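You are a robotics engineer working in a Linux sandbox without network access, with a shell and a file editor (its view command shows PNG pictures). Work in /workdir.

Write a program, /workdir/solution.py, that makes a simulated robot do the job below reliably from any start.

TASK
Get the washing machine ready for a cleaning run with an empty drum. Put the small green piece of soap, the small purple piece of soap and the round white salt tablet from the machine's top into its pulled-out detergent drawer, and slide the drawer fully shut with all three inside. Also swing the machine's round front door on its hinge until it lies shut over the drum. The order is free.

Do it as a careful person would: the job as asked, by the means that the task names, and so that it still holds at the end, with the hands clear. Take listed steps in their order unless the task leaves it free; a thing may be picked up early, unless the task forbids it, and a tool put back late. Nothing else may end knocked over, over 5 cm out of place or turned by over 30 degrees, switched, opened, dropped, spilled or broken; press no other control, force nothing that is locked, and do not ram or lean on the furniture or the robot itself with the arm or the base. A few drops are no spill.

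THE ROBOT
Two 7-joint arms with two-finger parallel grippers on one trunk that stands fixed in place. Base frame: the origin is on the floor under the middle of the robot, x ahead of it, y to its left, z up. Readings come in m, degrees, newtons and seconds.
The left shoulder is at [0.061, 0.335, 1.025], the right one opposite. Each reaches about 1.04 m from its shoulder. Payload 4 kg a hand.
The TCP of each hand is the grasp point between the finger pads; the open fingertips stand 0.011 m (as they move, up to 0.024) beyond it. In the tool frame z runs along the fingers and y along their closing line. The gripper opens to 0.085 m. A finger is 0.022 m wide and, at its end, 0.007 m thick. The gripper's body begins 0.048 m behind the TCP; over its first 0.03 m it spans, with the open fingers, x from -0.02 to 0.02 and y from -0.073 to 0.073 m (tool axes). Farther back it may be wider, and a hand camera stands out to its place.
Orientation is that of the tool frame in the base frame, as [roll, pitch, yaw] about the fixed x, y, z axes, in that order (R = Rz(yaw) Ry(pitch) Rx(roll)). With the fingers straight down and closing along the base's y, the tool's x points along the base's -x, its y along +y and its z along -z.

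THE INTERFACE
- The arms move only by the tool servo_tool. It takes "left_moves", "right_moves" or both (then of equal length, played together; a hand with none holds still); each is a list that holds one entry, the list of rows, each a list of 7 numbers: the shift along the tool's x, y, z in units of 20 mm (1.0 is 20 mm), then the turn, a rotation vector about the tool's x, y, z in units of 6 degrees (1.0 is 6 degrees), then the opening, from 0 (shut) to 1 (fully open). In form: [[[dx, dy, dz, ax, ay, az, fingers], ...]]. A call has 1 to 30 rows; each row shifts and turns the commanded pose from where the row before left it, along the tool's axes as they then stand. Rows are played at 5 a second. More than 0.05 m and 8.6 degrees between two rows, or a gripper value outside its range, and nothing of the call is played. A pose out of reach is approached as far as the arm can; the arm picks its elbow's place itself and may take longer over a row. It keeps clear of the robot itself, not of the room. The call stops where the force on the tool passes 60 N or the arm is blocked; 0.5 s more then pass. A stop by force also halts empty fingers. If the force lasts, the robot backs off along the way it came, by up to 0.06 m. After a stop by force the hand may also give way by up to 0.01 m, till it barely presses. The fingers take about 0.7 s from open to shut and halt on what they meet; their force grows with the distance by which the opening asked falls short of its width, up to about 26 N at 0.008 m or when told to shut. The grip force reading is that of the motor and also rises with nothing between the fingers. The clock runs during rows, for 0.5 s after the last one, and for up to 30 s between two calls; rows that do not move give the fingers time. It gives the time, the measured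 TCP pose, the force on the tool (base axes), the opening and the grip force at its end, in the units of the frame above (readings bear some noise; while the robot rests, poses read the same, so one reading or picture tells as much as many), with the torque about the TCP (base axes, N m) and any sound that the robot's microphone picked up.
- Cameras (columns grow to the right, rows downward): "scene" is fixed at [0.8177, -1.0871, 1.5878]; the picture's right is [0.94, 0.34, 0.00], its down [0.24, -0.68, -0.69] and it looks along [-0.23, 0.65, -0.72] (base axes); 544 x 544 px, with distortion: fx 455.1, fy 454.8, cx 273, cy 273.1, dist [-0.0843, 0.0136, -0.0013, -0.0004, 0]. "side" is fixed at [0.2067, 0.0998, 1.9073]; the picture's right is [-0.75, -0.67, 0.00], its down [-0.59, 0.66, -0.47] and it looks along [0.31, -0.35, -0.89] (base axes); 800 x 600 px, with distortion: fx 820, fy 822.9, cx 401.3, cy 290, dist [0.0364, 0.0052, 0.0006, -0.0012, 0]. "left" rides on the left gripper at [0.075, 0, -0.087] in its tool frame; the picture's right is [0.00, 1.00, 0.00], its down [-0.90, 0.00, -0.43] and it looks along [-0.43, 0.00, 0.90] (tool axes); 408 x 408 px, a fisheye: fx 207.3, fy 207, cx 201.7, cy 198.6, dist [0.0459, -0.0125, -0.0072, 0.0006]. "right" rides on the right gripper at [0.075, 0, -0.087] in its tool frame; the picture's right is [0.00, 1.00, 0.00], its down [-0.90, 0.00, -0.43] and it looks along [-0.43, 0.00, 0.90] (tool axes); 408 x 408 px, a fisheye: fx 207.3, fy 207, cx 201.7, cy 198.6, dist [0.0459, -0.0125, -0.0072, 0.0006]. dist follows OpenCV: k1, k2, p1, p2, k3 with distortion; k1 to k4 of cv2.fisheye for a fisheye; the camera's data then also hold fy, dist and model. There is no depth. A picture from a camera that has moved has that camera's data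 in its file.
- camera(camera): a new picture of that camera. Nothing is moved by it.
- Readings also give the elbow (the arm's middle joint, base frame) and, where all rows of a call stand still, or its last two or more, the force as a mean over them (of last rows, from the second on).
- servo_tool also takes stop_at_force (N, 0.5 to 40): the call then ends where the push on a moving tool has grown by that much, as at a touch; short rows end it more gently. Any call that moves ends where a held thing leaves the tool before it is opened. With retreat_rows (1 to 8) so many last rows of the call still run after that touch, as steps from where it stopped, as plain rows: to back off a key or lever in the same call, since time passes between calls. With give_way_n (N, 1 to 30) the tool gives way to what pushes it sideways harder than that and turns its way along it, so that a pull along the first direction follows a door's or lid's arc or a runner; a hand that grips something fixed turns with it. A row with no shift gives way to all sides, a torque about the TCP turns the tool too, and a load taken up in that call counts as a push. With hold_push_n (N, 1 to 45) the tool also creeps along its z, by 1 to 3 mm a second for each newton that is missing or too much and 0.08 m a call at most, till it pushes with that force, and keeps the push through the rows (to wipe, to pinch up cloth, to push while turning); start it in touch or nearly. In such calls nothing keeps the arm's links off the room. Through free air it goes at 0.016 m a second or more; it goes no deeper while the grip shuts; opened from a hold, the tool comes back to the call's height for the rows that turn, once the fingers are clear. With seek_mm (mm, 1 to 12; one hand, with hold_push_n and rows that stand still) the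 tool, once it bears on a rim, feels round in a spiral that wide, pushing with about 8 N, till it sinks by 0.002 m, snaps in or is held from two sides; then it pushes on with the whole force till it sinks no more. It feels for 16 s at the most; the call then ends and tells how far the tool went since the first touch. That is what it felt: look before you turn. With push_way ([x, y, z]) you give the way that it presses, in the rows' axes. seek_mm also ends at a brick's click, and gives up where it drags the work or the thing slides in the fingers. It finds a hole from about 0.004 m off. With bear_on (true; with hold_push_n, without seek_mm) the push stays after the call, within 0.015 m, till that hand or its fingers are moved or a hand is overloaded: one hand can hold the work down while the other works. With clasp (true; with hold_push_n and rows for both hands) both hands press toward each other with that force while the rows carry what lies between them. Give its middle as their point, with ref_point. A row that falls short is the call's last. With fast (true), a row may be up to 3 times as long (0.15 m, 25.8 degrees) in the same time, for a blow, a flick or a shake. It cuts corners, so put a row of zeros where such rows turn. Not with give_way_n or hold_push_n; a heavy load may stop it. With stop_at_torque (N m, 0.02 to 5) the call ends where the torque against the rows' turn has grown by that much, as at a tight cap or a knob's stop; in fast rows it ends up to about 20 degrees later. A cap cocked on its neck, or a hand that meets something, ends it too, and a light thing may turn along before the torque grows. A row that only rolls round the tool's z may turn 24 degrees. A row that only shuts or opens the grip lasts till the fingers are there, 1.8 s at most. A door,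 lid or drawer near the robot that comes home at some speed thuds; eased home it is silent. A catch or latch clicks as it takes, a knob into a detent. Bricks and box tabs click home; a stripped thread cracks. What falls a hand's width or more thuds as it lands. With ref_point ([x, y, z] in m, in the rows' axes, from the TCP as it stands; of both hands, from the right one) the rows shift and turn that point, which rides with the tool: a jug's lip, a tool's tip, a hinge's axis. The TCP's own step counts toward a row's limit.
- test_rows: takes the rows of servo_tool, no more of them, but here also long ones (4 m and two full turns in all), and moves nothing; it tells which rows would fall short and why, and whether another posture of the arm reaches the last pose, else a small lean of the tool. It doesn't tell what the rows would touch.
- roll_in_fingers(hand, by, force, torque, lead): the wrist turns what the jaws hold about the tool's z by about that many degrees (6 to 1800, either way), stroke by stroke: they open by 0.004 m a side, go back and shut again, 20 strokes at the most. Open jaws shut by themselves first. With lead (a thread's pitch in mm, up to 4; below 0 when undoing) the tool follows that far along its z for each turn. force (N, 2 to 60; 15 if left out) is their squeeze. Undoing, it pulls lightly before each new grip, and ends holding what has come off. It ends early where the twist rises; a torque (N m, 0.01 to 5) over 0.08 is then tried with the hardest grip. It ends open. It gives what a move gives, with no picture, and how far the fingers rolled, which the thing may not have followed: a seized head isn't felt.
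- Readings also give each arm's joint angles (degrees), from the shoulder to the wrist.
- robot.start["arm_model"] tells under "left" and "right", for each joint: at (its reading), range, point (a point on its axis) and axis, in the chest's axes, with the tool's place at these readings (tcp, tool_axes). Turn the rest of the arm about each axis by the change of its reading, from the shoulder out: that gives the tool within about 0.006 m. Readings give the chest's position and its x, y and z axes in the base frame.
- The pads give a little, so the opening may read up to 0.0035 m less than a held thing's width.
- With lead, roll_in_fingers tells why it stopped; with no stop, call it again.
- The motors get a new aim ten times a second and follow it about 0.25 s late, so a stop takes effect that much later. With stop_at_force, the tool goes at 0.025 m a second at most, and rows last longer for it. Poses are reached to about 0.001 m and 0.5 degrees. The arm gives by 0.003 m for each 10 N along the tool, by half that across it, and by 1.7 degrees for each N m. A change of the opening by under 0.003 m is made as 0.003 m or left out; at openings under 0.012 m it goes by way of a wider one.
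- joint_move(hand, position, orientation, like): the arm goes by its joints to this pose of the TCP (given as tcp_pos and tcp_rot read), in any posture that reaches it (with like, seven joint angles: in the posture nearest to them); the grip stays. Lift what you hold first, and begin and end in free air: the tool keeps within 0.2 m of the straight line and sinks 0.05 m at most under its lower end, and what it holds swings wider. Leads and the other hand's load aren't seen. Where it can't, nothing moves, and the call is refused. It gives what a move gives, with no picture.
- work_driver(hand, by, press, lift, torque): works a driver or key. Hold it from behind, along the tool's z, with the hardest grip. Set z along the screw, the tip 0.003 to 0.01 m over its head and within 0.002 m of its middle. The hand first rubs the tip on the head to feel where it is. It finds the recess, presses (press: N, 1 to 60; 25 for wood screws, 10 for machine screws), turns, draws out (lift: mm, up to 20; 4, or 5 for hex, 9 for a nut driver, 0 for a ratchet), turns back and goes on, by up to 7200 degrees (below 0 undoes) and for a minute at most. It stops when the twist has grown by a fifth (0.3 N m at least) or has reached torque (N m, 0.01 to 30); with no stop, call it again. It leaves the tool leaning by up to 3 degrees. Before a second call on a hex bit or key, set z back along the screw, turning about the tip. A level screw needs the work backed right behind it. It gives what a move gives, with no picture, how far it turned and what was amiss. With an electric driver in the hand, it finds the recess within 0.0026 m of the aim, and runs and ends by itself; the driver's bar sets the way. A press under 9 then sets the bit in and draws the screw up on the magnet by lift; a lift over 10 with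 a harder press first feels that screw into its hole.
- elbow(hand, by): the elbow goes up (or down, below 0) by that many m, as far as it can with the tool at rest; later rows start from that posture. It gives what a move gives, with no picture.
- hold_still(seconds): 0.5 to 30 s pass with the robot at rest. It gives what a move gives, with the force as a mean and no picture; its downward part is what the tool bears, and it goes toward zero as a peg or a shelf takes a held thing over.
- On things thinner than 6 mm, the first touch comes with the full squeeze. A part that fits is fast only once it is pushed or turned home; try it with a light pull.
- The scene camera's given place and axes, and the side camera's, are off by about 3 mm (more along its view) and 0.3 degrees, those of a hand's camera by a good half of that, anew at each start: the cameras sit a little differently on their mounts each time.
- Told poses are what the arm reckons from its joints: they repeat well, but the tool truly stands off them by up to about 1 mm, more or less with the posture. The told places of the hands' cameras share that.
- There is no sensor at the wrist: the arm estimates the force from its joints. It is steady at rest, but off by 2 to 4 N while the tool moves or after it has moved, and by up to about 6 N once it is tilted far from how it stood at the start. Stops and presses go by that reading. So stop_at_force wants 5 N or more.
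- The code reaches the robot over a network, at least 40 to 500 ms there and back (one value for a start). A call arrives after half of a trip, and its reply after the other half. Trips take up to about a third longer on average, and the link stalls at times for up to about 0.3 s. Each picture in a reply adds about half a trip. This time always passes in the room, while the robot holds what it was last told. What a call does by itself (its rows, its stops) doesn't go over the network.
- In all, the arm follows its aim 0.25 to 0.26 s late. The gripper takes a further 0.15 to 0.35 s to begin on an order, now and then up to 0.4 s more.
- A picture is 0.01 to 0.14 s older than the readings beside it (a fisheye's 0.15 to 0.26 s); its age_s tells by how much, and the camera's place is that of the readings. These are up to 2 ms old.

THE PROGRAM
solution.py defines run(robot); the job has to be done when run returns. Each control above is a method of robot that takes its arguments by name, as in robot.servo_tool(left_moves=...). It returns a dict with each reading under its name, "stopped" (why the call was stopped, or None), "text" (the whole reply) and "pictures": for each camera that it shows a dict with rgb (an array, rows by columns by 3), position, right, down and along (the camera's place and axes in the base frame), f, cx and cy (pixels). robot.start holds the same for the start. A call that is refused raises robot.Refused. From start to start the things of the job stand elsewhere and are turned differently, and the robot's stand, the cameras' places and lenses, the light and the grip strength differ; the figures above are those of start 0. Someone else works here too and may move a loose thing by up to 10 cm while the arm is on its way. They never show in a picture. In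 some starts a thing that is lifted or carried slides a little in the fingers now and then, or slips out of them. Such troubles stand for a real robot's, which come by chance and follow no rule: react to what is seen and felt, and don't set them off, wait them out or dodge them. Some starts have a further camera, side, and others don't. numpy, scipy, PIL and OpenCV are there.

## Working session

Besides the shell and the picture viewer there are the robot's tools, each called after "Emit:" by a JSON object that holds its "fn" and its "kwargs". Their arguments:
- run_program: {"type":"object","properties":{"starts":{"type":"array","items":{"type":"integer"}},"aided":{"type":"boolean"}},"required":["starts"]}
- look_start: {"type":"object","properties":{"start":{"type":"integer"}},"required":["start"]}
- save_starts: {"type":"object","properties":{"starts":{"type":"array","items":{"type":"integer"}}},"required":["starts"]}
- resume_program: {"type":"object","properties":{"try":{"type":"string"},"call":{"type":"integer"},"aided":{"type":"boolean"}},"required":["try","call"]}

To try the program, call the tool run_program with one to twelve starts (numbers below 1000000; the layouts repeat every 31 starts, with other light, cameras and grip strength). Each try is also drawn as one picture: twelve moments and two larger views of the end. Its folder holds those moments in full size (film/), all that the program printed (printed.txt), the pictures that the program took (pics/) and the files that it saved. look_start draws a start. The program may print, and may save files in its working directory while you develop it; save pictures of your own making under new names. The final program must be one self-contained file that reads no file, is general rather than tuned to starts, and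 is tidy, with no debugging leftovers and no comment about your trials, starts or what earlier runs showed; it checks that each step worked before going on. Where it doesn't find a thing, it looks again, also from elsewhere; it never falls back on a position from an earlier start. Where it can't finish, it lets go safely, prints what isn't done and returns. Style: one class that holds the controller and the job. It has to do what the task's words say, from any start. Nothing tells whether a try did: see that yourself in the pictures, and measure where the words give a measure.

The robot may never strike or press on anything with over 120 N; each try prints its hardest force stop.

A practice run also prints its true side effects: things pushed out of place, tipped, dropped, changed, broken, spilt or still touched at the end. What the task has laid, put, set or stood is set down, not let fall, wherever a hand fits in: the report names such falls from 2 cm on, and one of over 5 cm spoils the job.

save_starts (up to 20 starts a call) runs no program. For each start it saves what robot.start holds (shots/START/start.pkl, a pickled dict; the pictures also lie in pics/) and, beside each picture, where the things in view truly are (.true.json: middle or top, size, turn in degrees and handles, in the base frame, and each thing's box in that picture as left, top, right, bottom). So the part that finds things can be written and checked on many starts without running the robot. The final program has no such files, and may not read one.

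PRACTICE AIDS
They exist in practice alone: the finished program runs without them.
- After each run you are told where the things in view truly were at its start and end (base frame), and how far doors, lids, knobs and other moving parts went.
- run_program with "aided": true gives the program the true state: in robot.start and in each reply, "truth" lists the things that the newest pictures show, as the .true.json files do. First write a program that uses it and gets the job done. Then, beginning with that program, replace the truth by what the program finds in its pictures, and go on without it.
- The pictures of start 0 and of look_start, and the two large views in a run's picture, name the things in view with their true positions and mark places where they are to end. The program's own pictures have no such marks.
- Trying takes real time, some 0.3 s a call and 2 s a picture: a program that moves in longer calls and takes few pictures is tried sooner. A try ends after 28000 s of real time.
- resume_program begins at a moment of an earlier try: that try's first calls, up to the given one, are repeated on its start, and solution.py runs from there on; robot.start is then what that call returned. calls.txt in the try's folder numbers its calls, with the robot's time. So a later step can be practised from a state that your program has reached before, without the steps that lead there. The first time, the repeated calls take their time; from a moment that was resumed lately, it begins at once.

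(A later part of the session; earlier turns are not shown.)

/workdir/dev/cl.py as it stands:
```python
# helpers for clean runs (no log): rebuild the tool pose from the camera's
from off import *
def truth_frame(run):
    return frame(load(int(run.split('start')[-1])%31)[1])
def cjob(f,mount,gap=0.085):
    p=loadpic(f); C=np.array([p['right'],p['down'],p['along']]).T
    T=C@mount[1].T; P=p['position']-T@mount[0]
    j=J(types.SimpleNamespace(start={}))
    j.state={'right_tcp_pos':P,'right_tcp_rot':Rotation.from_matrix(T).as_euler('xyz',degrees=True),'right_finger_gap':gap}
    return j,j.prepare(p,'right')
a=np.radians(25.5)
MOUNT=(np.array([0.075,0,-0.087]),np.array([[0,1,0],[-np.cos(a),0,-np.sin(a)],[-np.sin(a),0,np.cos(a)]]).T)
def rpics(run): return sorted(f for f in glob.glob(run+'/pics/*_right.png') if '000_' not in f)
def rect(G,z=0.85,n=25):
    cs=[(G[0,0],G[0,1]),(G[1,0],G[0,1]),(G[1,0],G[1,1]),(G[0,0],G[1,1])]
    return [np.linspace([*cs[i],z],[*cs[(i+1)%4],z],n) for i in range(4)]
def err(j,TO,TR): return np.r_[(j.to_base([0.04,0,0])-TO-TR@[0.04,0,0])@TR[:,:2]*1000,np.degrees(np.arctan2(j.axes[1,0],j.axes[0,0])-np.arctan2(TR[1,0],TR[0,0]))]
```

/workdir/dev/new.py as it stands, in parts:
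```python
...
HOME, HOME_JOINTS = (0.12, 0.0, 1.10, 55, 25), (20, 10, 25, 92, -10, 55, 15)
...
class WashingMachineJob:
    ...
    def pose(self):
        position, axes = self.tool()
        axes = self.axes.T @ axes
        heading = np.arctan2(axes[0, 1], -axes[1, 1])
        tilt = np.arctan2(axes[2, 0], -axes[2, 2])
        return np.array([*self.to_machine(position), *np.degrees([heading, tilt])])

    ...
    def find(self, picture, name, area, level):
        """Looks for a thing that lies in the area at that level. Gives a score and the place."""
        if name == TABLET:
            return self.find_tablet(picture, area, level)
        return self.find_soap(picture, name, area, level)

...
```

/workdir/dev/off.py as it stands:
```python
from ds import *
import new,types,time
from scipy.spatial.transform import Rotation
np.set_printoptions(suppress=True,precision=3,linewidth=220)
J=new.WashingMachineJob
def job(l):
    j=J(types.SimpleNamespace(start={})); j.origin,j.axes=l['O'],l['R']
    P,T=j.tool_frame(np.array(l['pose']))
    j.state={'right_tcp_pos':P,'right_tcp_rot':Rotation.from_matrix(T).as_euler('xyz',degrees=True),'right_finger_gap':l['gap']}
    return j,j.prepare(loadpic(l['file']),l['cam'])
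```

Emit:
{"fn": "run_program", "kwargs": {"starts": [310015,341016,372017,403019,434020,465021,496023,527025,558027,589028,620030,651004]}}

```text
start 310015: the program ran to its end; ended at 197 s after 108 calls; force stops 0; side effects: none; picture: runs/017_start310015/film.png
truly, at the start (base frame, m): salt tablet middle [0.505, -0.156, 0.858], turned 118.0 degrees; detergent drawer top [0.448, -0.339, 0.72], turned -45.0 degrees; soap end middle [0.757, -0.098, 0.857], turned 21.0 degrees; soap end middle [0.75, -0.026, 0.857], turned -87.0 degrees; detergent drawer middle [0.435, -0.352, 0.748], slid to 0.15 (shut 0.0, open 0.16); washing machine door middle [0.412, -0.493, 0.44], turned to 60.0 degrees (shut 0.0, open 150.0); iron plug middle [0.51, 0.197, 0.948], turned -135.0 degrees; washing machine programme dial middle [0.646, -0.467, 0.765], turned to -0.0 degrees (shut 0.0, open 315.0); washing machine temperature button middle [0.721, -0.533, 0.752], slid to -0.0 (shut 0.0, open 0.003)
truly, at the end (base frame, m): salt tablet middle [0.578, -0.271, 0.728], turned 53.0 degrees; soap end middle [0.511, -0.204, 0.727], turned -45.0 degrees; soap end middle [0.542, -0.235, 0.727], turned -135.0 degrees; detergent drawer middle [0.542, -0.246, 0.748], slid to -0.0 (shut 0.0, open 0.16); washing machine door middle [0.625, -0.421, 0.44], turned to -0.0 degrees (shut 0.0, open 150.0); washing machine programme dial middle [0.646, -0.467, 0.765], turned to -0.0 degrees (shut 0.0, open 315.0); washing machine plug middle [0.579, -0.409, 0.685], turned -149.0 degrees; iron plug middle [0.51, 0.197, 0.948], turned -135.0 degrees; washing machine temperature button middle [0.721, -0.533, 0.752], slid to -0.0 (shut 0.0, open 0.003); washing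 machine start button middle [0.788, -0.598, 0.742], slid to -0.0 (shut 0.0, open 0.003)
truly, parts that move: detergent drawer slides from 0 (shut) to 160 (open) mm: 150 at the start, -0 to 150 on the way, -0 at the end; washing machine door turns from 0 (shut) to 150 (open) degrees: 60 at the start, -0 to 60 on the way, -0 at the end; washing machine programme dial turns from 0 (shut) to 315 (open) degrees: -0 at the start, -0 to -0 on the way, -0 at the end; washing machine temperature button slides from 0 (shut) to 3 (open) mm: -0 at the start, -0 to -0 on the way, -0 at the end; washer tap turns from 0 (shut) to 170 (open) degrees: -0 at the start, -0 to -0 on the way, -0 at the end; washing machine start button slides from 0 (shut) to 3 (open) mm: -0 at the start, -0 to -0 on the way, -0 at the end; washing machine drum turns from 0 (shut) to 360 (open) degrees: 0 at the start, 0 to 0 on the way, 0 at the end
Done.

start 341016: the program ran to its end; ended at 223 s after 103 calls; force stops 0; side effects: none; picture: runs/017_start341016/film.png
truly, at the start (base frame, m): salt tablet middle [0.665, -0.129, 0.858], turned 130.0 degrees; detergent drawer top [0.484, -0.233, 0.72], turned -45.0 degrees; soap end middle [0.705, -0.073, 0.857], turned 134.0 degrees; soap end middle [0.68, 0.008, 0.857], turned 62.0 degrees; detergent drawer middle [0.471, -0.246, 0.748], slid to 0.15 (shut 0.0, open 0.16); washing machine door middle [0.447, -0.387, 0.44], turned to 60.0 degrees (shut 0.0, open 150.0); iron plug middle [0.546, 0.303, 0.948], turned -135.0 degrees; washing machine programme dial middle [0.681, -0.361, 0.765], turned to -0.0 degrees (shut 0.0, open 315.0); washing machine plug middle [0.614, -0.303, 0.685], turned -149.0 degrees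; washing machine temperature button middle [0.757, -0.427, 0.752], slid to -0.0 (shut 0.0, open 0.003)
truly, at the end (base frame, m): salt tablet middle [0.616, -0.167, 0.728], turned 63.0 degrees; soap end middle [0.583, -0.133, 0.727], turned 45.0 degrees; soap end middle [0.548, -0.1, 0.727], turned -45.0 degrees; detergent drawer middle [0.577, -0.14, 0.748], slid to -0.0 (shut 0.0, open 0.16); washing machine door middle [0.66, -0.314, 0.44], turned to -0.0 degrees (shut 0.0, open 150.0); washing machine programme dial middle [0.681, -0.361, 0.765], turned to -0.0 degrees (shut 0.0, open 315.0); washing machine plug middle [0.614, -0.303, 0.685], turned -149.0 degrees; iron plug middle [0.546, 0.303, 0.948], turned -135.0 degrees; washing machine temperature button middle [0.757, -0.427, 0.752], slid to -0.0 (shut 0.0, open 0.003); washing machine start button middle [0.823, -0.492, 0.742], slid to -0.0 (shut 0.0, open 0.003)
truly, parts that move: detergent drawer slides from 0 (shut) to 160 (open) mm: 150 at the start, -0 to 150 on the way, -0 at the end; washing machine door turns from 0 (shut) to 150 (open) degrees: 60 at the start, -0 to 60 on the way, -0 at the end; washing machine programme dial turns from 0 (shut) to 315 (open) degrees: -0 at the start, -0 to -0 on the way, -0 at the end; washing machine temperature button slides from 0 (shut) to 3 (open) mm: -0 at the start, -0 to -0 on the way, -0 at the end; washing machine start button slides from 0 (shut) to 3 (open) mm: -0 at the start, -0 to -0 on the way, -0 at the end; washing machine drum turns from 0 (shut) to 360 (open) degrees: 0 at the start, 0 to 0 on the way, 0 at the end
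load_one: the fingers did not get hold of the green soap
Done.

start 372017: the program ran to its end; ended at 257 s after 115 calls; force stops 0; side effects: none; picture: runs/017_start372017/film.png
truly, at the start (base frame, m): salt tablet middle [0.72, -0.008, 0.858], turned -127.0 degrees; detergent drawer top [0.519, -0.269, 0.72], turned -45.0 degrees; soap end middle [0.652, -0.076, 0.857], turned 62.0 degrees; soap end middle [0.868, -0.349, 0.857], turned 27.0 degrees; detergent drawer middle [0.506, -0.281, 0.748], slid to 0.15 (shut 0.0, open 0.16); washing machine door middle [0.483, -0.422, 0.44], turned to 60.0 degrees (shut 0.0, open 150.0); iron plug middle [0.581, 0.268, 0.948], turned -135.0 degrees
truly, at the end (base frame, m): salt tablet middle [0.587, -0.141, 0.728], turned 166.0 degrees; soap end middle [0.653, -0.207, 0.727], turned -45.0 degrees; soap end middle [0.621, -0.176, 0.727], turned -46.0 degrees; detergent drawer middle [0.612, -0.175, 0.748], slid to -0.0 (shut 0.0, open 0.16); washing machine door middle [0.696, -0.35, 0.44], turned to -0.0 degrees (shut 0.0, open 150.0); washing machine programme dial middle [0.717, -0.396, 0.765], turned to -0.0 degrees (shut 0.0, open 315.0); washing machine plug middle [0.65, -0.338, 0.685], turned -149.0 degrees; washing machine temperature button middle [0.792, -0.462, 0.752], slid to -0.0 (shut 0.0, open 0.003); iron plug middle [0.581, 0.268, 0.948], turned -135.0 degrees; washing machine start button middle [0.859, -0.527, 0.742], slid to -0.0 (shut 0.0, open 0.003)
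truly, parts that move: detergent drawer slides from 0 (shut) to 160 (open) mm: 150 at the start, -0 to 152.9 on the way, -0 at the end; washing machine door turns from 0 (shut) to 150 (open) degrees: 60 at the start, -0 to 60 on the way, -0 at the end; washing machine programme dial turns from 0 (shut) to 315 (open) degrees: -0 at the start, -0 to -0 on the way, -0 at the end; washing machine temperature button slides from 0 (shut) to 3 (open) mm: -0 at the start, -0 to -0 on the way, -0 at the end; washing machine start button slides from 0 (shut) to 3 (open) mm: -0 at the start, -0 to -0 on the way, -0 at the end; washing machine drum turns from 0 (shut) to 360 (open) degrees: 0 at the start, 0 to 0 on the way, 0 at the end
load_one: the fingers did not get hold of the purple soap
Done.

start 403019: the program ran to its end; ended at 251 s after 128 calls; force stops 0; side effects: none; picture: runs/017_start403019/film.png
truly, at the start (base frame, m): salt tablet middle [0.585, -0.066, 0.858], turned -49.0 degrees; detergent drawer top [0.448, -0.269, 0.72], turned -45.0 degrees; soap end middle [0.471, -0.126, 0.857], turned -52.0 degrees; soap end middle [0.978, -0.104, 0.857], turned 131.0 degrees; detergent drawer middle [0.436, -0.281, 0.748], slid to 0.15 (shut 0.0, open 0.16); washing machine door middle [0.412, -0.422, 0.44], turned to 60.0 degrees (shut 0.0, open 150.0); iron plug middle [0.51, 0.268, 0.948], turned -135.0 degrees
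truly, at the end (base frame, m): salt tablet middle [0.514, -0.139, 0.728], turned -125.0 degrees; soap end middle [0.581, -0.202, 0.727], turned -45.0 degrees; soap end middle [0.553, -0.175, 0.727], turned 45.0 degrees; detergent drawer middle [0.542, -0.175, 0.748], slid to -0.0 (shut 0.0, open 0.16); washing machine door middle [0.625, -0.35, 0.44], turned to -0.0 degrees (shut 0.0, open 150.0); washing machine programme dial middle [0.646, -0.396, 0.765], turned to -0.0 degrees (shut 0.0, open 315.0); iron plug middle [0.51, 0.268, 0.948], turned -135.0 degrees; washing machine plug middle [0.579, -0.338, 0.685], turned -149.0 degrees; washing machine temperature button middle [0.721, -0.462, 0.752], slid to -0.0 (shut 0.0, open 0.003)
truly, parts that move: detergent drawer slides from 0 (shut) to 160 (open) mm: 150 at the start, -0 to 150 on the way, -0 at the end; washing machine door turns from 0 (shut) to 150 (open) degrees: 60 at the start, -0 to 60 on the way, -0 at the end; washing machine programme dial turns from 0 (shut) to 315 (open) degrees: -0 at the start, -0 to -0 on the way, -0 at the end; washing machine temperature button slides from 0 (shut) to 3 (open) mm: -0 at the start, -0 to -0 on the way, -0 at the end; washer tap turns from 0 (shut) to 170 (open) degrees: -0 at the start, -0 to -0 on the way, -0 at the end; washing machine start button slides from 0 (shut) to 3 (open) mm: -0 at the start, -0 to -0 on the way, -0 at the end; washing machine drum turns from 0 (shut) to 360 (open) degrees: 0 at the start, 0 to 0 on the way, 0 at the end
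load_one: the thing slipped out of the fingers
Done.

start 434020: the program ran to its end; ended at 221 s after 114 calls; force stops 0; side effects: none; picture: runs/017_start434020/film.png
truly, at the start (base frame, m): salt tablet middle [0.702, -0.042, 0.858], turned -14.0 degrees; detergent drawer top [0.519, -0.269, 0.72], turned -45.0 degrees; soap end middle [0.754, -0.336, 0.857], turned 28.0 degrees; soap end middle [0.834, -0.329, 0.857], turned 34.0 degrees; detergent drawer middle [0.506, -0.282, 0.748], slid to 0.15 (shut 0.0, open 0.16); washing machine door middle [0.483, -0.422, 0.44], turned to 60.0 degrees (shut 0.0, open 150.0); iron plug middle [0.581, 0.268, 0.948], turned -135.0 degrees; washing machine programme dial middle [0.717, -0.396, 0.765], turned to -0.0 degrees (shut 0.0, open 315.0)
truly, at the end (base frame, m): salt tablet middle [0.583, -0.137, 0.728], turned -81.0 degrees; soap end middle [0.652, -0.204, 0.727], turned -45.0 degrees; soap end middle [0.616, -0.168, 0.727], turned -45.0 degrees; detergent drawer middle [0.612, -0.175, 0.748], slid to -0.0 (shut 0.0, open 0.16); washing machine door middle [0.696, -0.35, 0.44], turned to -0.0 degrees (shut 0.0, open 150.0); washing machine programme dial middle [0.717, -0.396, 0.765], turned to -0.0 degrees (shut 0.0, open 315.0); washing machine plug middle [0.65, -0.338, 0.685], turned -149.0 degrees; washing machine temperature button middle [0.792, -0.462, 0.752], slid to -0.0 (shut 0.0, open 0.003); iron plug middle [0.581, 0.268, 0.948], turned -135.0 degrees; washing machine start button middle [0.858, -0.528, 0.742], slid to -0.0 (shut 0.0, open 0.003)
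truly, parts that move: detergent drawer slides from 0 (shut) to 160 (open) mm: 150 at the start, -0 to 150 on the way, -0 at the end; washing machine door turns from 0 (shut) to 150 (open) degrees: 60 at the start, -0 to 60 on the way, -0 at the end; washing machine programme dial turns from 0 (shut) to 315 (open) degrees: -0 at the start, -0 to -0 on the way, -0 at the end; washing machine temperature button slides from 0 (shut) to 3 (open) mm: -0 at the start, -0 to -0 on the way, -0 at the end; washing machine start button slides from 0 (shut) to 3 (open) mm: -0 at the start, -0 to -0 on the way, -0 at the end; washing machine drum turns from 0 (shut) to 360 (open) degrees: 0 at the start, 0 to 0 on the way, 0 at the end
load_one: the thing slipped out of the fingers
Done.

start 465021: the program ran to its end; ended at 209 s after 112 calls; force stops 0; side effects: none; picture: runs/017_start465021/film.png
truly, at the start (base frame, m): salt tablet middle [0.703, -0.103, 0.858], turned 141.0 degrees; detergent drawer top [0.448, -0.269, 0.72], turned -45.0 degrees; soap end middle [0.822, -0.327, 0.857], turned -174.0 degrees; soap end middle [0.948, -0.141, 0.857], turned -176.0 degrees; detergent drawer middle [0.436, -0.281, 0.748], slid to 0.15 (shut 0.0, open 0.16); washing machine door middle [0.412, -0.422, 0.44], turned to 60.0 degrees (shut 0.0, open 150.0); iron plug middle [0.51, 0.268, 0.948], turned -135.0 degrees; washing machine programme dial middle [0.646, -0.396, 0.765], turned to -0.0 degrees (shut 0.0, open 315.0); washing machine temperature button middle [0.721, -0.462, 0.752], slid to -0.0 (shut 0.0, open 0.003)
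truly, at the end (base frame, m): salt tablet middle [0.583, -0.208, 0.728], turned 73.0 degrees; soap end middle [0.513, -0.137, 0.727], turned 136.0 degrees; soap end middle [0.546, -0.17, 0.727], turned 135.0 degrees; detergent drawer middle [0.542, -0.175, 0.748], slid to -0.0 (shut 0.0, open 0.16); washing machine door middle [0.625, -0.35, 0.44], turned to -0.0 degrees (shut 0.0, open 150.0); washing machine programme dial middle [0.646, -0.396, 0.765], turned to -0.0 degrees (shut 0.0, open 315.0); iron plug middle [0.51, 0.268, 0.948], turned -135.0 degrees; washing machine plug middle [0.579, -0.338, 0.685], turned -149.0 degrees; washing machine temperature button middle [0.721, -0.462, 0.752], slid to -0.0 (shut 0.0, open 0.003); washing machine start button middle [0.788, -0.527, 0.742], slid to -0.0 (shut 0.0, open 0.003)
truly, parts that move: detergent drawer slides from 0 (shut) to 160 (open) mm: 150 at the start, -0 to 150.8 on the way, -0 at the end; washing machine door turns from 0 (shut) to 150 (open) degrees: 60 at the start, -0 to 60 on the way, -0 at the end; washing machine programme dial turns from 0 (shut) to 315 (open) degrees: -0 at the start, -0 to -0 on the way, -0 at the end; washing machine temperature button slides from 0 (shut) to 3 (open) mm: -0 at the start, -0 to -0 on the way, -0 at the end; washer tap turns from 0 (shut) to 170 (open) degrees: -0 at the start, -0 to -0 on the way, -0 at the end; washing machine start button slides from 0 (shut) to 3 (open) mm: -0 at the start, -0 to -0 on the way, -0 at the end; washing machine drum turns from 0 (shut) to 360 (open) degrees: 0 at the start, 0 to 0 on the way, 0 at the end
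Done.

start 496023: the program ran to its end; ended at 200 s after 100 calls; force stops 0; side effects: none; picture: runs/017_start496023/film.png
truly, at the start (base frame, m): salt tablet middle [0.749, -0.322, 0.858], turned -60.0 degrees; detergent drawer top [0.448, -0.269, 0.72], turned -45.0 degrees; soap end middle [0.723, -0.014, 0.857], turned 90.0 degrees; soap end middle [0.876, -0.218, 0.857], turned -75.0 degrees; detergent drawer middle [0.436, -0.281, 0.748], slid to 0.15 (shut 0.0, open 0.16); washing machine door middle [0.412, -0.422, 0.44], turned to 60.0 degrees (shut 0.0, open 150.0); iron plug middle [0.51, 0.268, 0.948], turned -135.0 degrees
truly, at the end (base frame, m): salt tablet middle [0.582, -0.204, 0.728], turned -106.0 degrees; soap end middle [0.512, -0.135, 0.727], turned 45.0 degrees; soap end middle [0.546, -0.168, 0.727], turned -135.0 degrees; detergent drawer middle [0.542, -0.175, 0.748], slid to -0.0 (shut 0.0, open 0.16); washing machine door middle [0.625, -0.35, 0.44], turned to -0.0 degrees (shut 0.0, open 150.0); washing machine programme dial middle [0.646, -0.396, 0.765], turned to -0.0 degrees (shut 0.0, open 315.0); iron plug middle [0.51, 0.268, 0.948], turned -135.0 degrees; washing machine plug middle [0.579, -0.338, 0.685], turned -149.0 degrees; washing machine temperature button middle [0.721, -0.462, 0.752], slid to -0.0 (shut 0.0, open 0.003); washing machine start button middle [0.788, -0.527, 0.742], slid to -0.0 (shut 0.0, open 0.003)
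truly, parts that move: detergent drawer slides from 0 (shut) to 160 (open) mm: 150 at the start, -0 to 151.3 on the way, -0 at the end; washing machine door turns from 0 (shut) to 150 (open) degrees: 60 at the start, -0 to 60 on the way, -0 at the end; washing machine programme dial turns from 0 (shut) to 315 (open) degrees: -0 at the start, -0 to -0 on the way, -0 at the end; washing machine temperature button slides from 0 (shut) to 3 (open) mm: -0 at the start, -0 to -0 on the way, -0 at the end; washing machine start button slides from 0 (shut) to 3 (open) mm: -0 at the start, -0 to -0 on the way, -0 at the end; washer tap turns from 0 (shut) to 170 (open) degrees: -0 at the start, -0 to -0 on the way, -0 at the end; washing machine drum turns from 0 (shut) to 360 (open) degrees: 0 at the start, 0 to 0 on the way, 0 at the end
Done.

start 527025: the program ran to its end; ended at 186 s after 99 calls; force stops 0; side effects: none; picture: runs/017_start527025/film.png
truly, at the start (base frame, m): salt tablet middle [0.717, -0.146, 0.858], turned -152.0 degrees; detergent drawer top [0.448, -0.339, 0.72], turned -45.0 degrees; soap end middle [0.858, 0.011, 0.857], turned 106.0 degrees; soap end middle [0.627, -0.252, 0.857], turned -3.0 degrees; detergent drawer middle [0.436, -0.352, 0.748], slid to 0.15 (shut 0.0, open 0.16); washing machine door middle [0.412, -0.493, 0.44], turned to 60.0 degrees (shut 0.0, open 150.0); iron plug middle [0.51, 0.197, 0.948], turned -135.0 degrees; washing machine programme dial middle [0.646, -0.467, 0.765], turned to -0.0 degrees (shut 0.0, open 315.0)
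truly, at the end (base frame, m): salt tablet middle [0.514, -0.205, 0.728], turned 144.0 degrees; soap end middle [0.547, -0.242, 0.727], turned 135.0 degrees; soap end middle [0.58, -0.273, 0.727], turned -45.0 degrees; detergent drawer middle [0.542, -0.246, 0.748], slid to -0.0 (shut 0.0, open 0.16); washing machine door middle [0.625, -0.421, 0.44], turned to -0.0 degrees (shut 0.0, open 150.0); iron plug middle [0.51, 0.197, 0.948], turned -135.0 degrees; washing machine programme dial middle [0.646, -0.467, 0.765], turned to -0.0 degrees (shut 0.0, open 315.0); washing machine plug middle [0.579, -0.409, 0.685], turned -149.0 degrees; washing machine temperature button middle [0.721, -0.533, 0.752], slid to -0.0 (shut 0.0, open 0.003); washing machine start button middle [0.788, -0.598, 0.742], slid to -0.0 (shut 0.0, open 0.003)
truly, parts that move: detergent drawer slides from 0 (shut) to 160 (open) mm: 150 at the start, -0 to 150 on the way, -0 at the end; washing machine door turns from 0 (shut) to 150 (open) degrees: 60 at the start, -0 to 60 on the way, -0 at the end; washing machine programme dial turns from 0 (shut) to 315 (open) degrees: -0 at the start, -0 to -0 on the way, -0 at the end; washing machine temperature button slides from 0 (shut) to 3 (open) mm: -0 at the start, -0 to -0 on the way, -0 at the end; washing machine start button slides from 0 (shut) to 3 (open) mm: -0 at the start, -0 to -0 on the way, -0 at the end; washer tap turns from 0 (shut) to 170 (open) degrees: -0 at the start, -0 to -0 on the way, -0 at the end; washing machine drum turns from 0 (shut) to 360 (open) degrees: 0 at the start, 0 to 0 on the way, 0 at the end
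Done.

start 558027: the program ran to its end; ended at 227 s after 113 calls; force stops 0; side effects: none; picture: runs/017_start558027/film.png
truly, at the start (base frame, m): salt tablet middle [0.846, 0.094, 0.858], turned 119.0 degrees; detergent drawer top [0.554, -0.233, 0.72], turned -45.0 degrees; soap end middle [0.659, -0.134, 0.857], turned -11.0 degrees; soap end middle [0.762, 0.018, 0.857], turned 60.0 degrees; detergent drawer middle [0.542, -0.246, 0.748], slid to 0.15 (shut 0.0, open 0.16); washing machine door middle [0.518, -0.387, 0.44], turned to 60.0 degrees (shut 0.0, open 150.0); iron plug middle [0.616, 0.303, 0.948], turned -135.0 degrees; washing machine programme dial middle [0.752, -0.361, 0.765], turned to -0.0 degrees (shut 0.0, open 315.0); washing machine plug middle [0.685, -0.303, 0.685], turned -149.0 degrees; washing machine temperature button middle [0.827, -0.427, 0.752], slid to -0.0 (shut 0.0, open 0.003)
truly, at the end (base frame, m): salt tablet middle [0.655, -0.134, 0.728], turned 46.0 degrees; soap end middle [0.688, -0.169, 0.727], turned -45.0 degrees; soap end middle [0.622, -0.102, 0.727], turned -45.0 degrees; detergent drawer middle [0.648, -0.14, 0.748], slid to -0.0 (shut 0.0, open 0.16); washing machine door middle [0.731, -0.314, 0.44], turned to -0.0 degrees (shut 0.0, open 150.0); washing machine programme dial middle [0.752, -0.361, 0.765], turned to -0.0 degrees (shut 0.0, open 315.0); washing machine plug middle [0.685, -0.303, 0.685], turned -149.0 degrees; washing machine temperature button middle [0.827, -0.427, 0.752], slid to -0.0 (shut 0.0, open 0.003); iron plug middle [0.616, 0.303, 0.948], turned -135.0 degrees; washing machine start button middle [0.894, -0.492, 0.742], slid to -0.0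 (shut 0.0, open 0.003)
truly, parts that move: detergent drawer slides from 0 (shut) to 160 (open) mm: 150 at the start, -0 to 150 on the way, -0 at the end; washing machine door turns from 0 (shut) to 150 (open) degrees: 60 at the start, -0 to 60 on the way, -0 at the end; washing machine programme dial turns from 0 (shut) to 315 (open) degrees: -0 at the start, -0 to -0 on the way, -0 at the end; washing machine temperature button slides from 0 (shut) to 3 (open) mm: -0 at the start, -0 to -0 on the way, -0 at the end; washing machine start button slides from 0 (shut) to 3 (open) mm: -0 at the start, -0 to -0 on the way, -0 at the end; washer tap turns from 0 (shut) to 170 (open) degrees: -0 at the start, -0 to -0 on the way, -0 at the end; washing machine drum turns from 0 (shut) to 360 (open) degrees: 0 at the start, 0 to 0 on the way, 0 at the end
Done.

start 589028: the program ran to its end; ended at 195 s after 101 calls; force stops 0; side effects: none; picture: runs/017_start589028/film.png
truly, at the start (base frame, m): salt tablet middle [0.66, -0.124, 0.858], turned -53.0 degrees; detergent drawer top [0.484, -0.233, 0.72], turned -45.0 degrees; soap end middle [0.546, -0.142, 0.857], turned -122.0 degrees; soap end middle [0.839, -0.184, 0.857], turned -23.0 degrees; detergent drawer middle [0.471, -0.246, 0.748], slid to 0.15 (shut 0.0, open 0.16); washing machine door middle [0.447, -0.387, 0.44], turned to 60.0 degrees (shut 0.0, open 150.0); iron plug middle [0.546, 0.303, 0.948], turned -135.0 degrees
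truly, at the end (base frame, m): salt tablet middle [0.548, -0.101, 0.728], turned -122.0 degrees; soap end middle [0.615, -0.169, 0.727], turned 135.0 degrees; soap end middle [0.582, -0.136, 0.727], turned -45.0 degrees; detergent drawer middle [0.577, -0.14, 0.748], slid to -0.0 (shut 0.0, open 0.16); washing machine door middle [0.66, -0.314, 0.44], turned to -0.0 degrees (shut 0.0, open 150.0); washing machine programme dial middle [0.681, -0.361, 0.765], turned to -0.0 degrees (shut 0.0, open 315.0); washing machine plug middle [0.614, -0.303, 0.685], turned -149.0 degrees; iron plug middle [0.546, 0.303, 0.948], turned -135.0 degrees; washing machine temperature button middle [0.757, -0.427, 0.752], slid to -0.0 (shut 0.0, open 0.003); washing machine start button middle [0.823, -0.492, 0.742], slid to -0.0 (shut 0.0, open 0.003)
truly, parts that move: detergent drawer slides from 0 (shut) to 160 (open) mm: 150 at the start, -0 to 150.8 on the way, -0 at the end; washing machine door turns from 0 (shut) to 150 (open) degrees: 60 at the start, -0 to 60 on the way, -0 at the end; washing machine programme dial turns from 0 (shut) to 315 (open) degrees: -0 at the start, -0 to -0 on the way, -0 at the end; washing machine temperature button slides from 0 (shut) to 3 (open) mm: -0 at the start, -0 to -0 on the way, -0 at the end; washing machine start button slides from 0 (shut) to 3 (open) mm: -0 at the start, -0 to -0 on the way, -0 at the end; washing machine drum turns from 0 (shut) to 360 (open) degrees: 0 at the start, 0 to 0 on the way, 0 at the end
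Done.

start 620030: the program ran to its end; ended at 171 s after 88 calls; force stops 0; side effects: none; picture: runs/017_start620030/film.png
truly, at the start (base frame, m): salt tablet middle [0.673, -0.225, 0.858], turned 126.0 degrees; detergent drawer top [0.448, -0.339, 0.72], turned -45.0 degrees; soap end middle [0.599, -0.076, 0.857], turned -124.0 degrees; soap end middle [0.577, -0.233, 0.857], turned 155.0 degrees; detergent drawer middle [0.435, -0.352, 0.748], slid to 0.15 (shut 0.0, open 0.16); washing machine door middle [0.412, -0.493, 0.44], turned to 60.0 degrees (shut 0.0, open 150.0); iron plug middle [0.51, 0.197, 0.948], turned -135.0 degrees; washing machine programme dial middle [0.646, -0.467, 0.765], turned to -0.0 degrees (shut 0.0, open 315.0)
truly, at the end (base frame, m): salt tablet middle [0.547, -0.242, 0.728], turned 73.0 degrees; soap end middle [0.514, -0.209, 0.727], turned 135.0 degrees; soap end middle [0.58, -0.274, 0.727], turned 135.0 degrees; detergent drawer middle [0.542, -0.246, 0.748], slid to -0.0 (shut 0.0, open 0.16); washing machine door middle [0.625, -0.421, 0.44], turned to -0.0 degrees (shut 0.0, open 150.0); washing machine programme dial middle [0.646, -0.467, 0.765], turned to -0.0 degrees (shut 0.0, open 315.0); iron plug middle [0.51, 0.197, 0.948], turned -135.0 degrees; washing machine plug middle [0.579, -0.409, 0.685], turned -149.0 degrees; washing machine temperature button middle [0.721, -0.533, 0.752], slid to -0.0 (shut 0.0, open 0.003); washing machine start button middle [0.788, -0.598, 0.742], slid to -0.0 (shut 0.0, open 0.003)
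truly, parts that move: detergent drawer slides from 0 (shut) to 160 (open) mm: 150 at the start, -0 to 150 on the way, -0 at the end; washing machine door turns from 0 (shut) to 150 (open) degrees: 60 at the start, -0 to 60 on the way, -0 at the end; washing machine programme dial turns from 0 (shut) to 315 (open) degrees: -0 at the start, -0 to -0 on the way, -0 at the end; washing machine temperature button slides from 0 (shut) to 3 (open) mm: -0 at the start, -0 to -0 on the way, -0 at the end; washing machine start button slides from 0 (shut) to 3 (open) mm: -0 at the start, -0 to -0 on the way, -0 at the end; washing machine drum turns from 0 (shut) to 360 (open) degrees: 0 at the start, 0 to 0 on the way, 0 at the end
Done.

start 651004: the program ran to its end; ended at 259 s after 127 calls; force stops 0; side effects: none; picture: runs/017_start651004/film.png
truly, at the start (base frame, m): salt tablet middle [0.704, -0.016, 0.858], turned 164.0 degrees; detergent drawer top [0.484, -0.233, 0.72], turned -45.0 degrees; soap end middle [0.713, 0.064, 0.857], turned -59.0 degrees; soap end middle [1.007, -0.287, 0.857], turned 6.0 degrees; detergent drawer middle [0.471, -0.246, 0.748], slid to 0.15 (shut 0.0, open 0.16); washing machine door middle [0.447, -0.387, 0.44], turned to 60.0 degrees (shut 0.0, open 150.0); iron plug middle [0.546, 0.303, 0.948], turned -135.0 degrees; washing machine programme dial middle [0.681, -0.361, 0.765], turned to -0.0 degrees (shut 0.0, open 315.0)
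truly, at the end (base frame, m): salt tablet middle [0.616, -0.17, 0.728], turned 90.0 degrees; soap end middle [0.547, -0.1, 0.727], turned 135.0 degrees; soap end middle [0.581, -0.135, 0.727], turned -45.0 degrees; detergent drawer middle [0.577, -0.14, 0.748], slid to -0.0 (shut 0.0, open 0.16); washing machine door middle [0.66, -0.314, 0.44], turned to -0.0 degrees (shut 0.0, open 150.0); iron plug middle [0.546, 0.303, 0.948], turned -135.0 degrees; washing machine programme dial middle [0.681, -0.361, 0.765], turned to -0.0 degrees (shut 0.0, open 315.0); washing machine plug middle [0.614, -0.303, 0.685], turned -149.0 degrees; washing machine temperature button middle [0.757, -0.427, 0.752], slid to -0.0 (shut 0.0, open 0.003); washing machine start button middle [0.823, -0.492, 0.742], slid to -0.0 (shut 0.0, open 0.003)
truly, parts that move: detergent drawer slides from 0 (shut) to 160 (open) mm: 150 at the start, -0 to 151 on the way, -0 at the end; washing machine door turns from 0 (shut) to 150 (open) degrees: 60 at the start, -0 to 60 on the way, -0 at the end; washing machine programme dial turns from 0 (shut) to 315 (open) degrees: -0 at the start, -0 to -0 on the way, -0 at the end; washing machine temperature button slides from 0 (shut) to 3 (open) mm: -0 at the start, -0 to -0 on the way, -0 at the end; washer tap turns from 0 (shut) to 170 (open) degrees: -0 at the start, -0 to -0 on the way, -0 at the end; washing machine start button slides from 0 (shut) to 3 (open) mm: -0 at the start, -0 to -0 on the way, -0 at the end; washing machine drum turns from 0 (shut) to 360 (open) degrees: 0 at the start, 0 to 0 on the way, 0 at the end
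load_one: the fingers did not get hold of the green soap
Done.
```

View /workdir/runs/016_start46505/film.png

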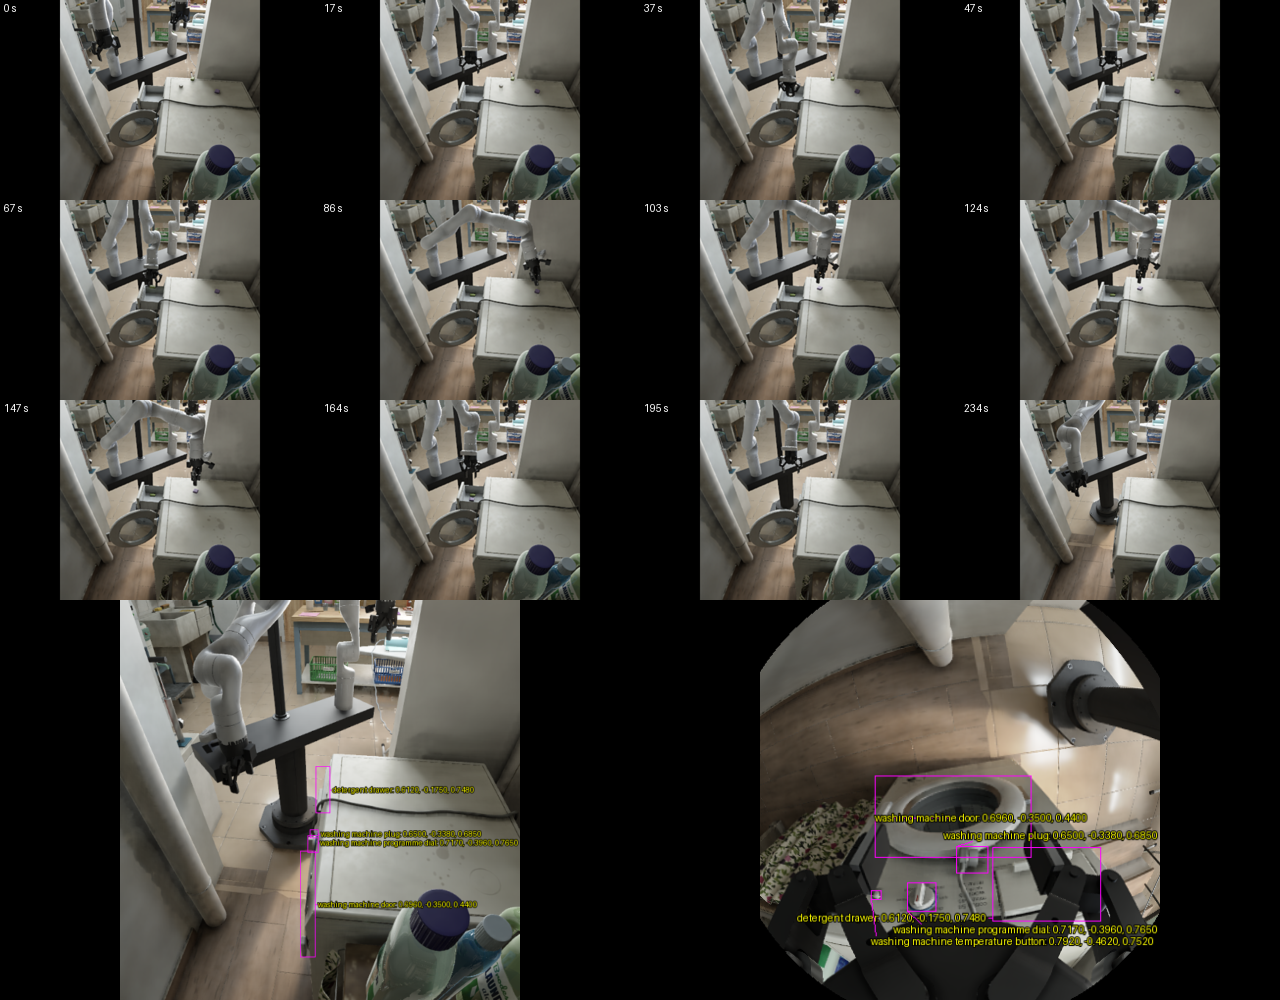

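```bash
cd /workdir/dev; cat > t13.py <<'E'
from cl import *
import sys
# places of the things in every look from HOME, in the true frame
for r in sys.argv[1:]:
    run='/workdir/runs/'+r; TO,TR=truth_frame(run); print(r)
    for f in rpics(run)[1:]:
        j,p=cjob(f,MOUNT); j.origin,j.axes=TO,TR
        if np.linalg.norm(j.pose()[:3]-new.HOME[:3])>0.02: continue
        o=[]
        for n in new.SIZES:
            s,pl=j.find(p,n,new.TOP_AREA,new.TOP); o.append(f'{n[:5]} {pl[:2].round(3)}' if s>0.55 else f'{n[:5]} -')
        print('  ',f[-13:-10],*o)
E
python t13.py 016_start46505 016_start77507 016_start124009 016_start155010
```

```text
016_start46505
   014 green [-0.06   0.212] purpl [0.065 0.36 ] salt  [0.032 0.128]
   037 green [-0.059  0.212] purpl [0.065 0.36 ] salt  -
   061 green - purpl [0.065 0.359] salt  -
   094 green - purpl [0.059 0.123] salt  -
   112 green - purpl [0.077 0.222] salt  -
016_start77507
   015 green [0.113 0.107] purpl [0.063 0.418] salt  [0.008 0.17 ]
   037 green [0.105 0.094] purpl [0.063 0.418] salt  [0.007 0.17 ]
   056 green [0.046 0.169] purpl [0.063 0.418] salt  [0.007 0.172]
   079 green [0.046 0.169] purpl [0.063 0.417] salt  -
   103 green - purpl [0.063 0.417] salt  -
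016_start124009
   013 green [0.102 0.15 ] purpl [0.264 0.221] salt  [0.118 0.26 ]
   036 green - purpl [0.264 0.221] salt  [0.118 0.26 ]
   074 green - purpl [0.264 0.221] salt  -
   092 green - purpl [0.285 0.164] salt  -
016_start155010
   012 green [0.029 0.448] purpl [0.245 0.142] salt  [0.086 0.269]
   036 green [0.029 0.448] purpl - salt  [0.086 0.269]
   060 green [0.029 0.448] purpl - salt  -
   074 green [-0.036  0.521] purpl - salt  -
```

```bash
cd /workdir/dev; python t13.py 017_start341016 017_start372017 017_start651004; cd /workdir; cmp solution.py dev/new.py && cmp solution.py runs/017_start651004/solution.py && cmp solution.py runs/015_start3029/solution.py && echo same; grep -c "^class " solution.py; grep -n "open(\|truth\|pickle\|json" solution.py; cat runs/01[5-7]_*/printed.txt | sed 's/the \(green\|purple\) soap/the soap/' | sort | uniq -c
```

```text
017_start341016
   015 green [0.083 0.219] purpl [0.007 0.258] salt  [0.092 0.149]
   040 green [0.083 0.219] purpl [0.007 0.258] salt  -
   059 green [0.063 0.28 ] purpl [0.007 0.259] salt  -
   082 green [0.064 0.28 ] purpl - salt  -
017_start372017
   016 green [0.002 0.177] purpl [0.348 0.139] salt  [0.001 0.268]
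   040 green - purpl [0.348 0.138] salt  [0.001 0.268]
   065 green - purpl [0.348 0.138] salt  -
   084 green - purpl [0.38  0.202] salt  -
017_start651004
   013 green [-0.009  0.322] purpl [0.45 0.28] salt  [0.041 0.253]
   038 green [-0.009  0.322] purpl [0.449 0.279] salt  -
   058 green [-0.039  0.373] purpl [0.45 0.28] salt  -
   096 green - purpl [0.45 0.28] salt  -
same
1
     28 Done.
      6 load_one: the fingers did not get hold of the soap
      1 load_one: the soap is not where it was seen
      6 load_one: the thing slipped out of the fingers
```

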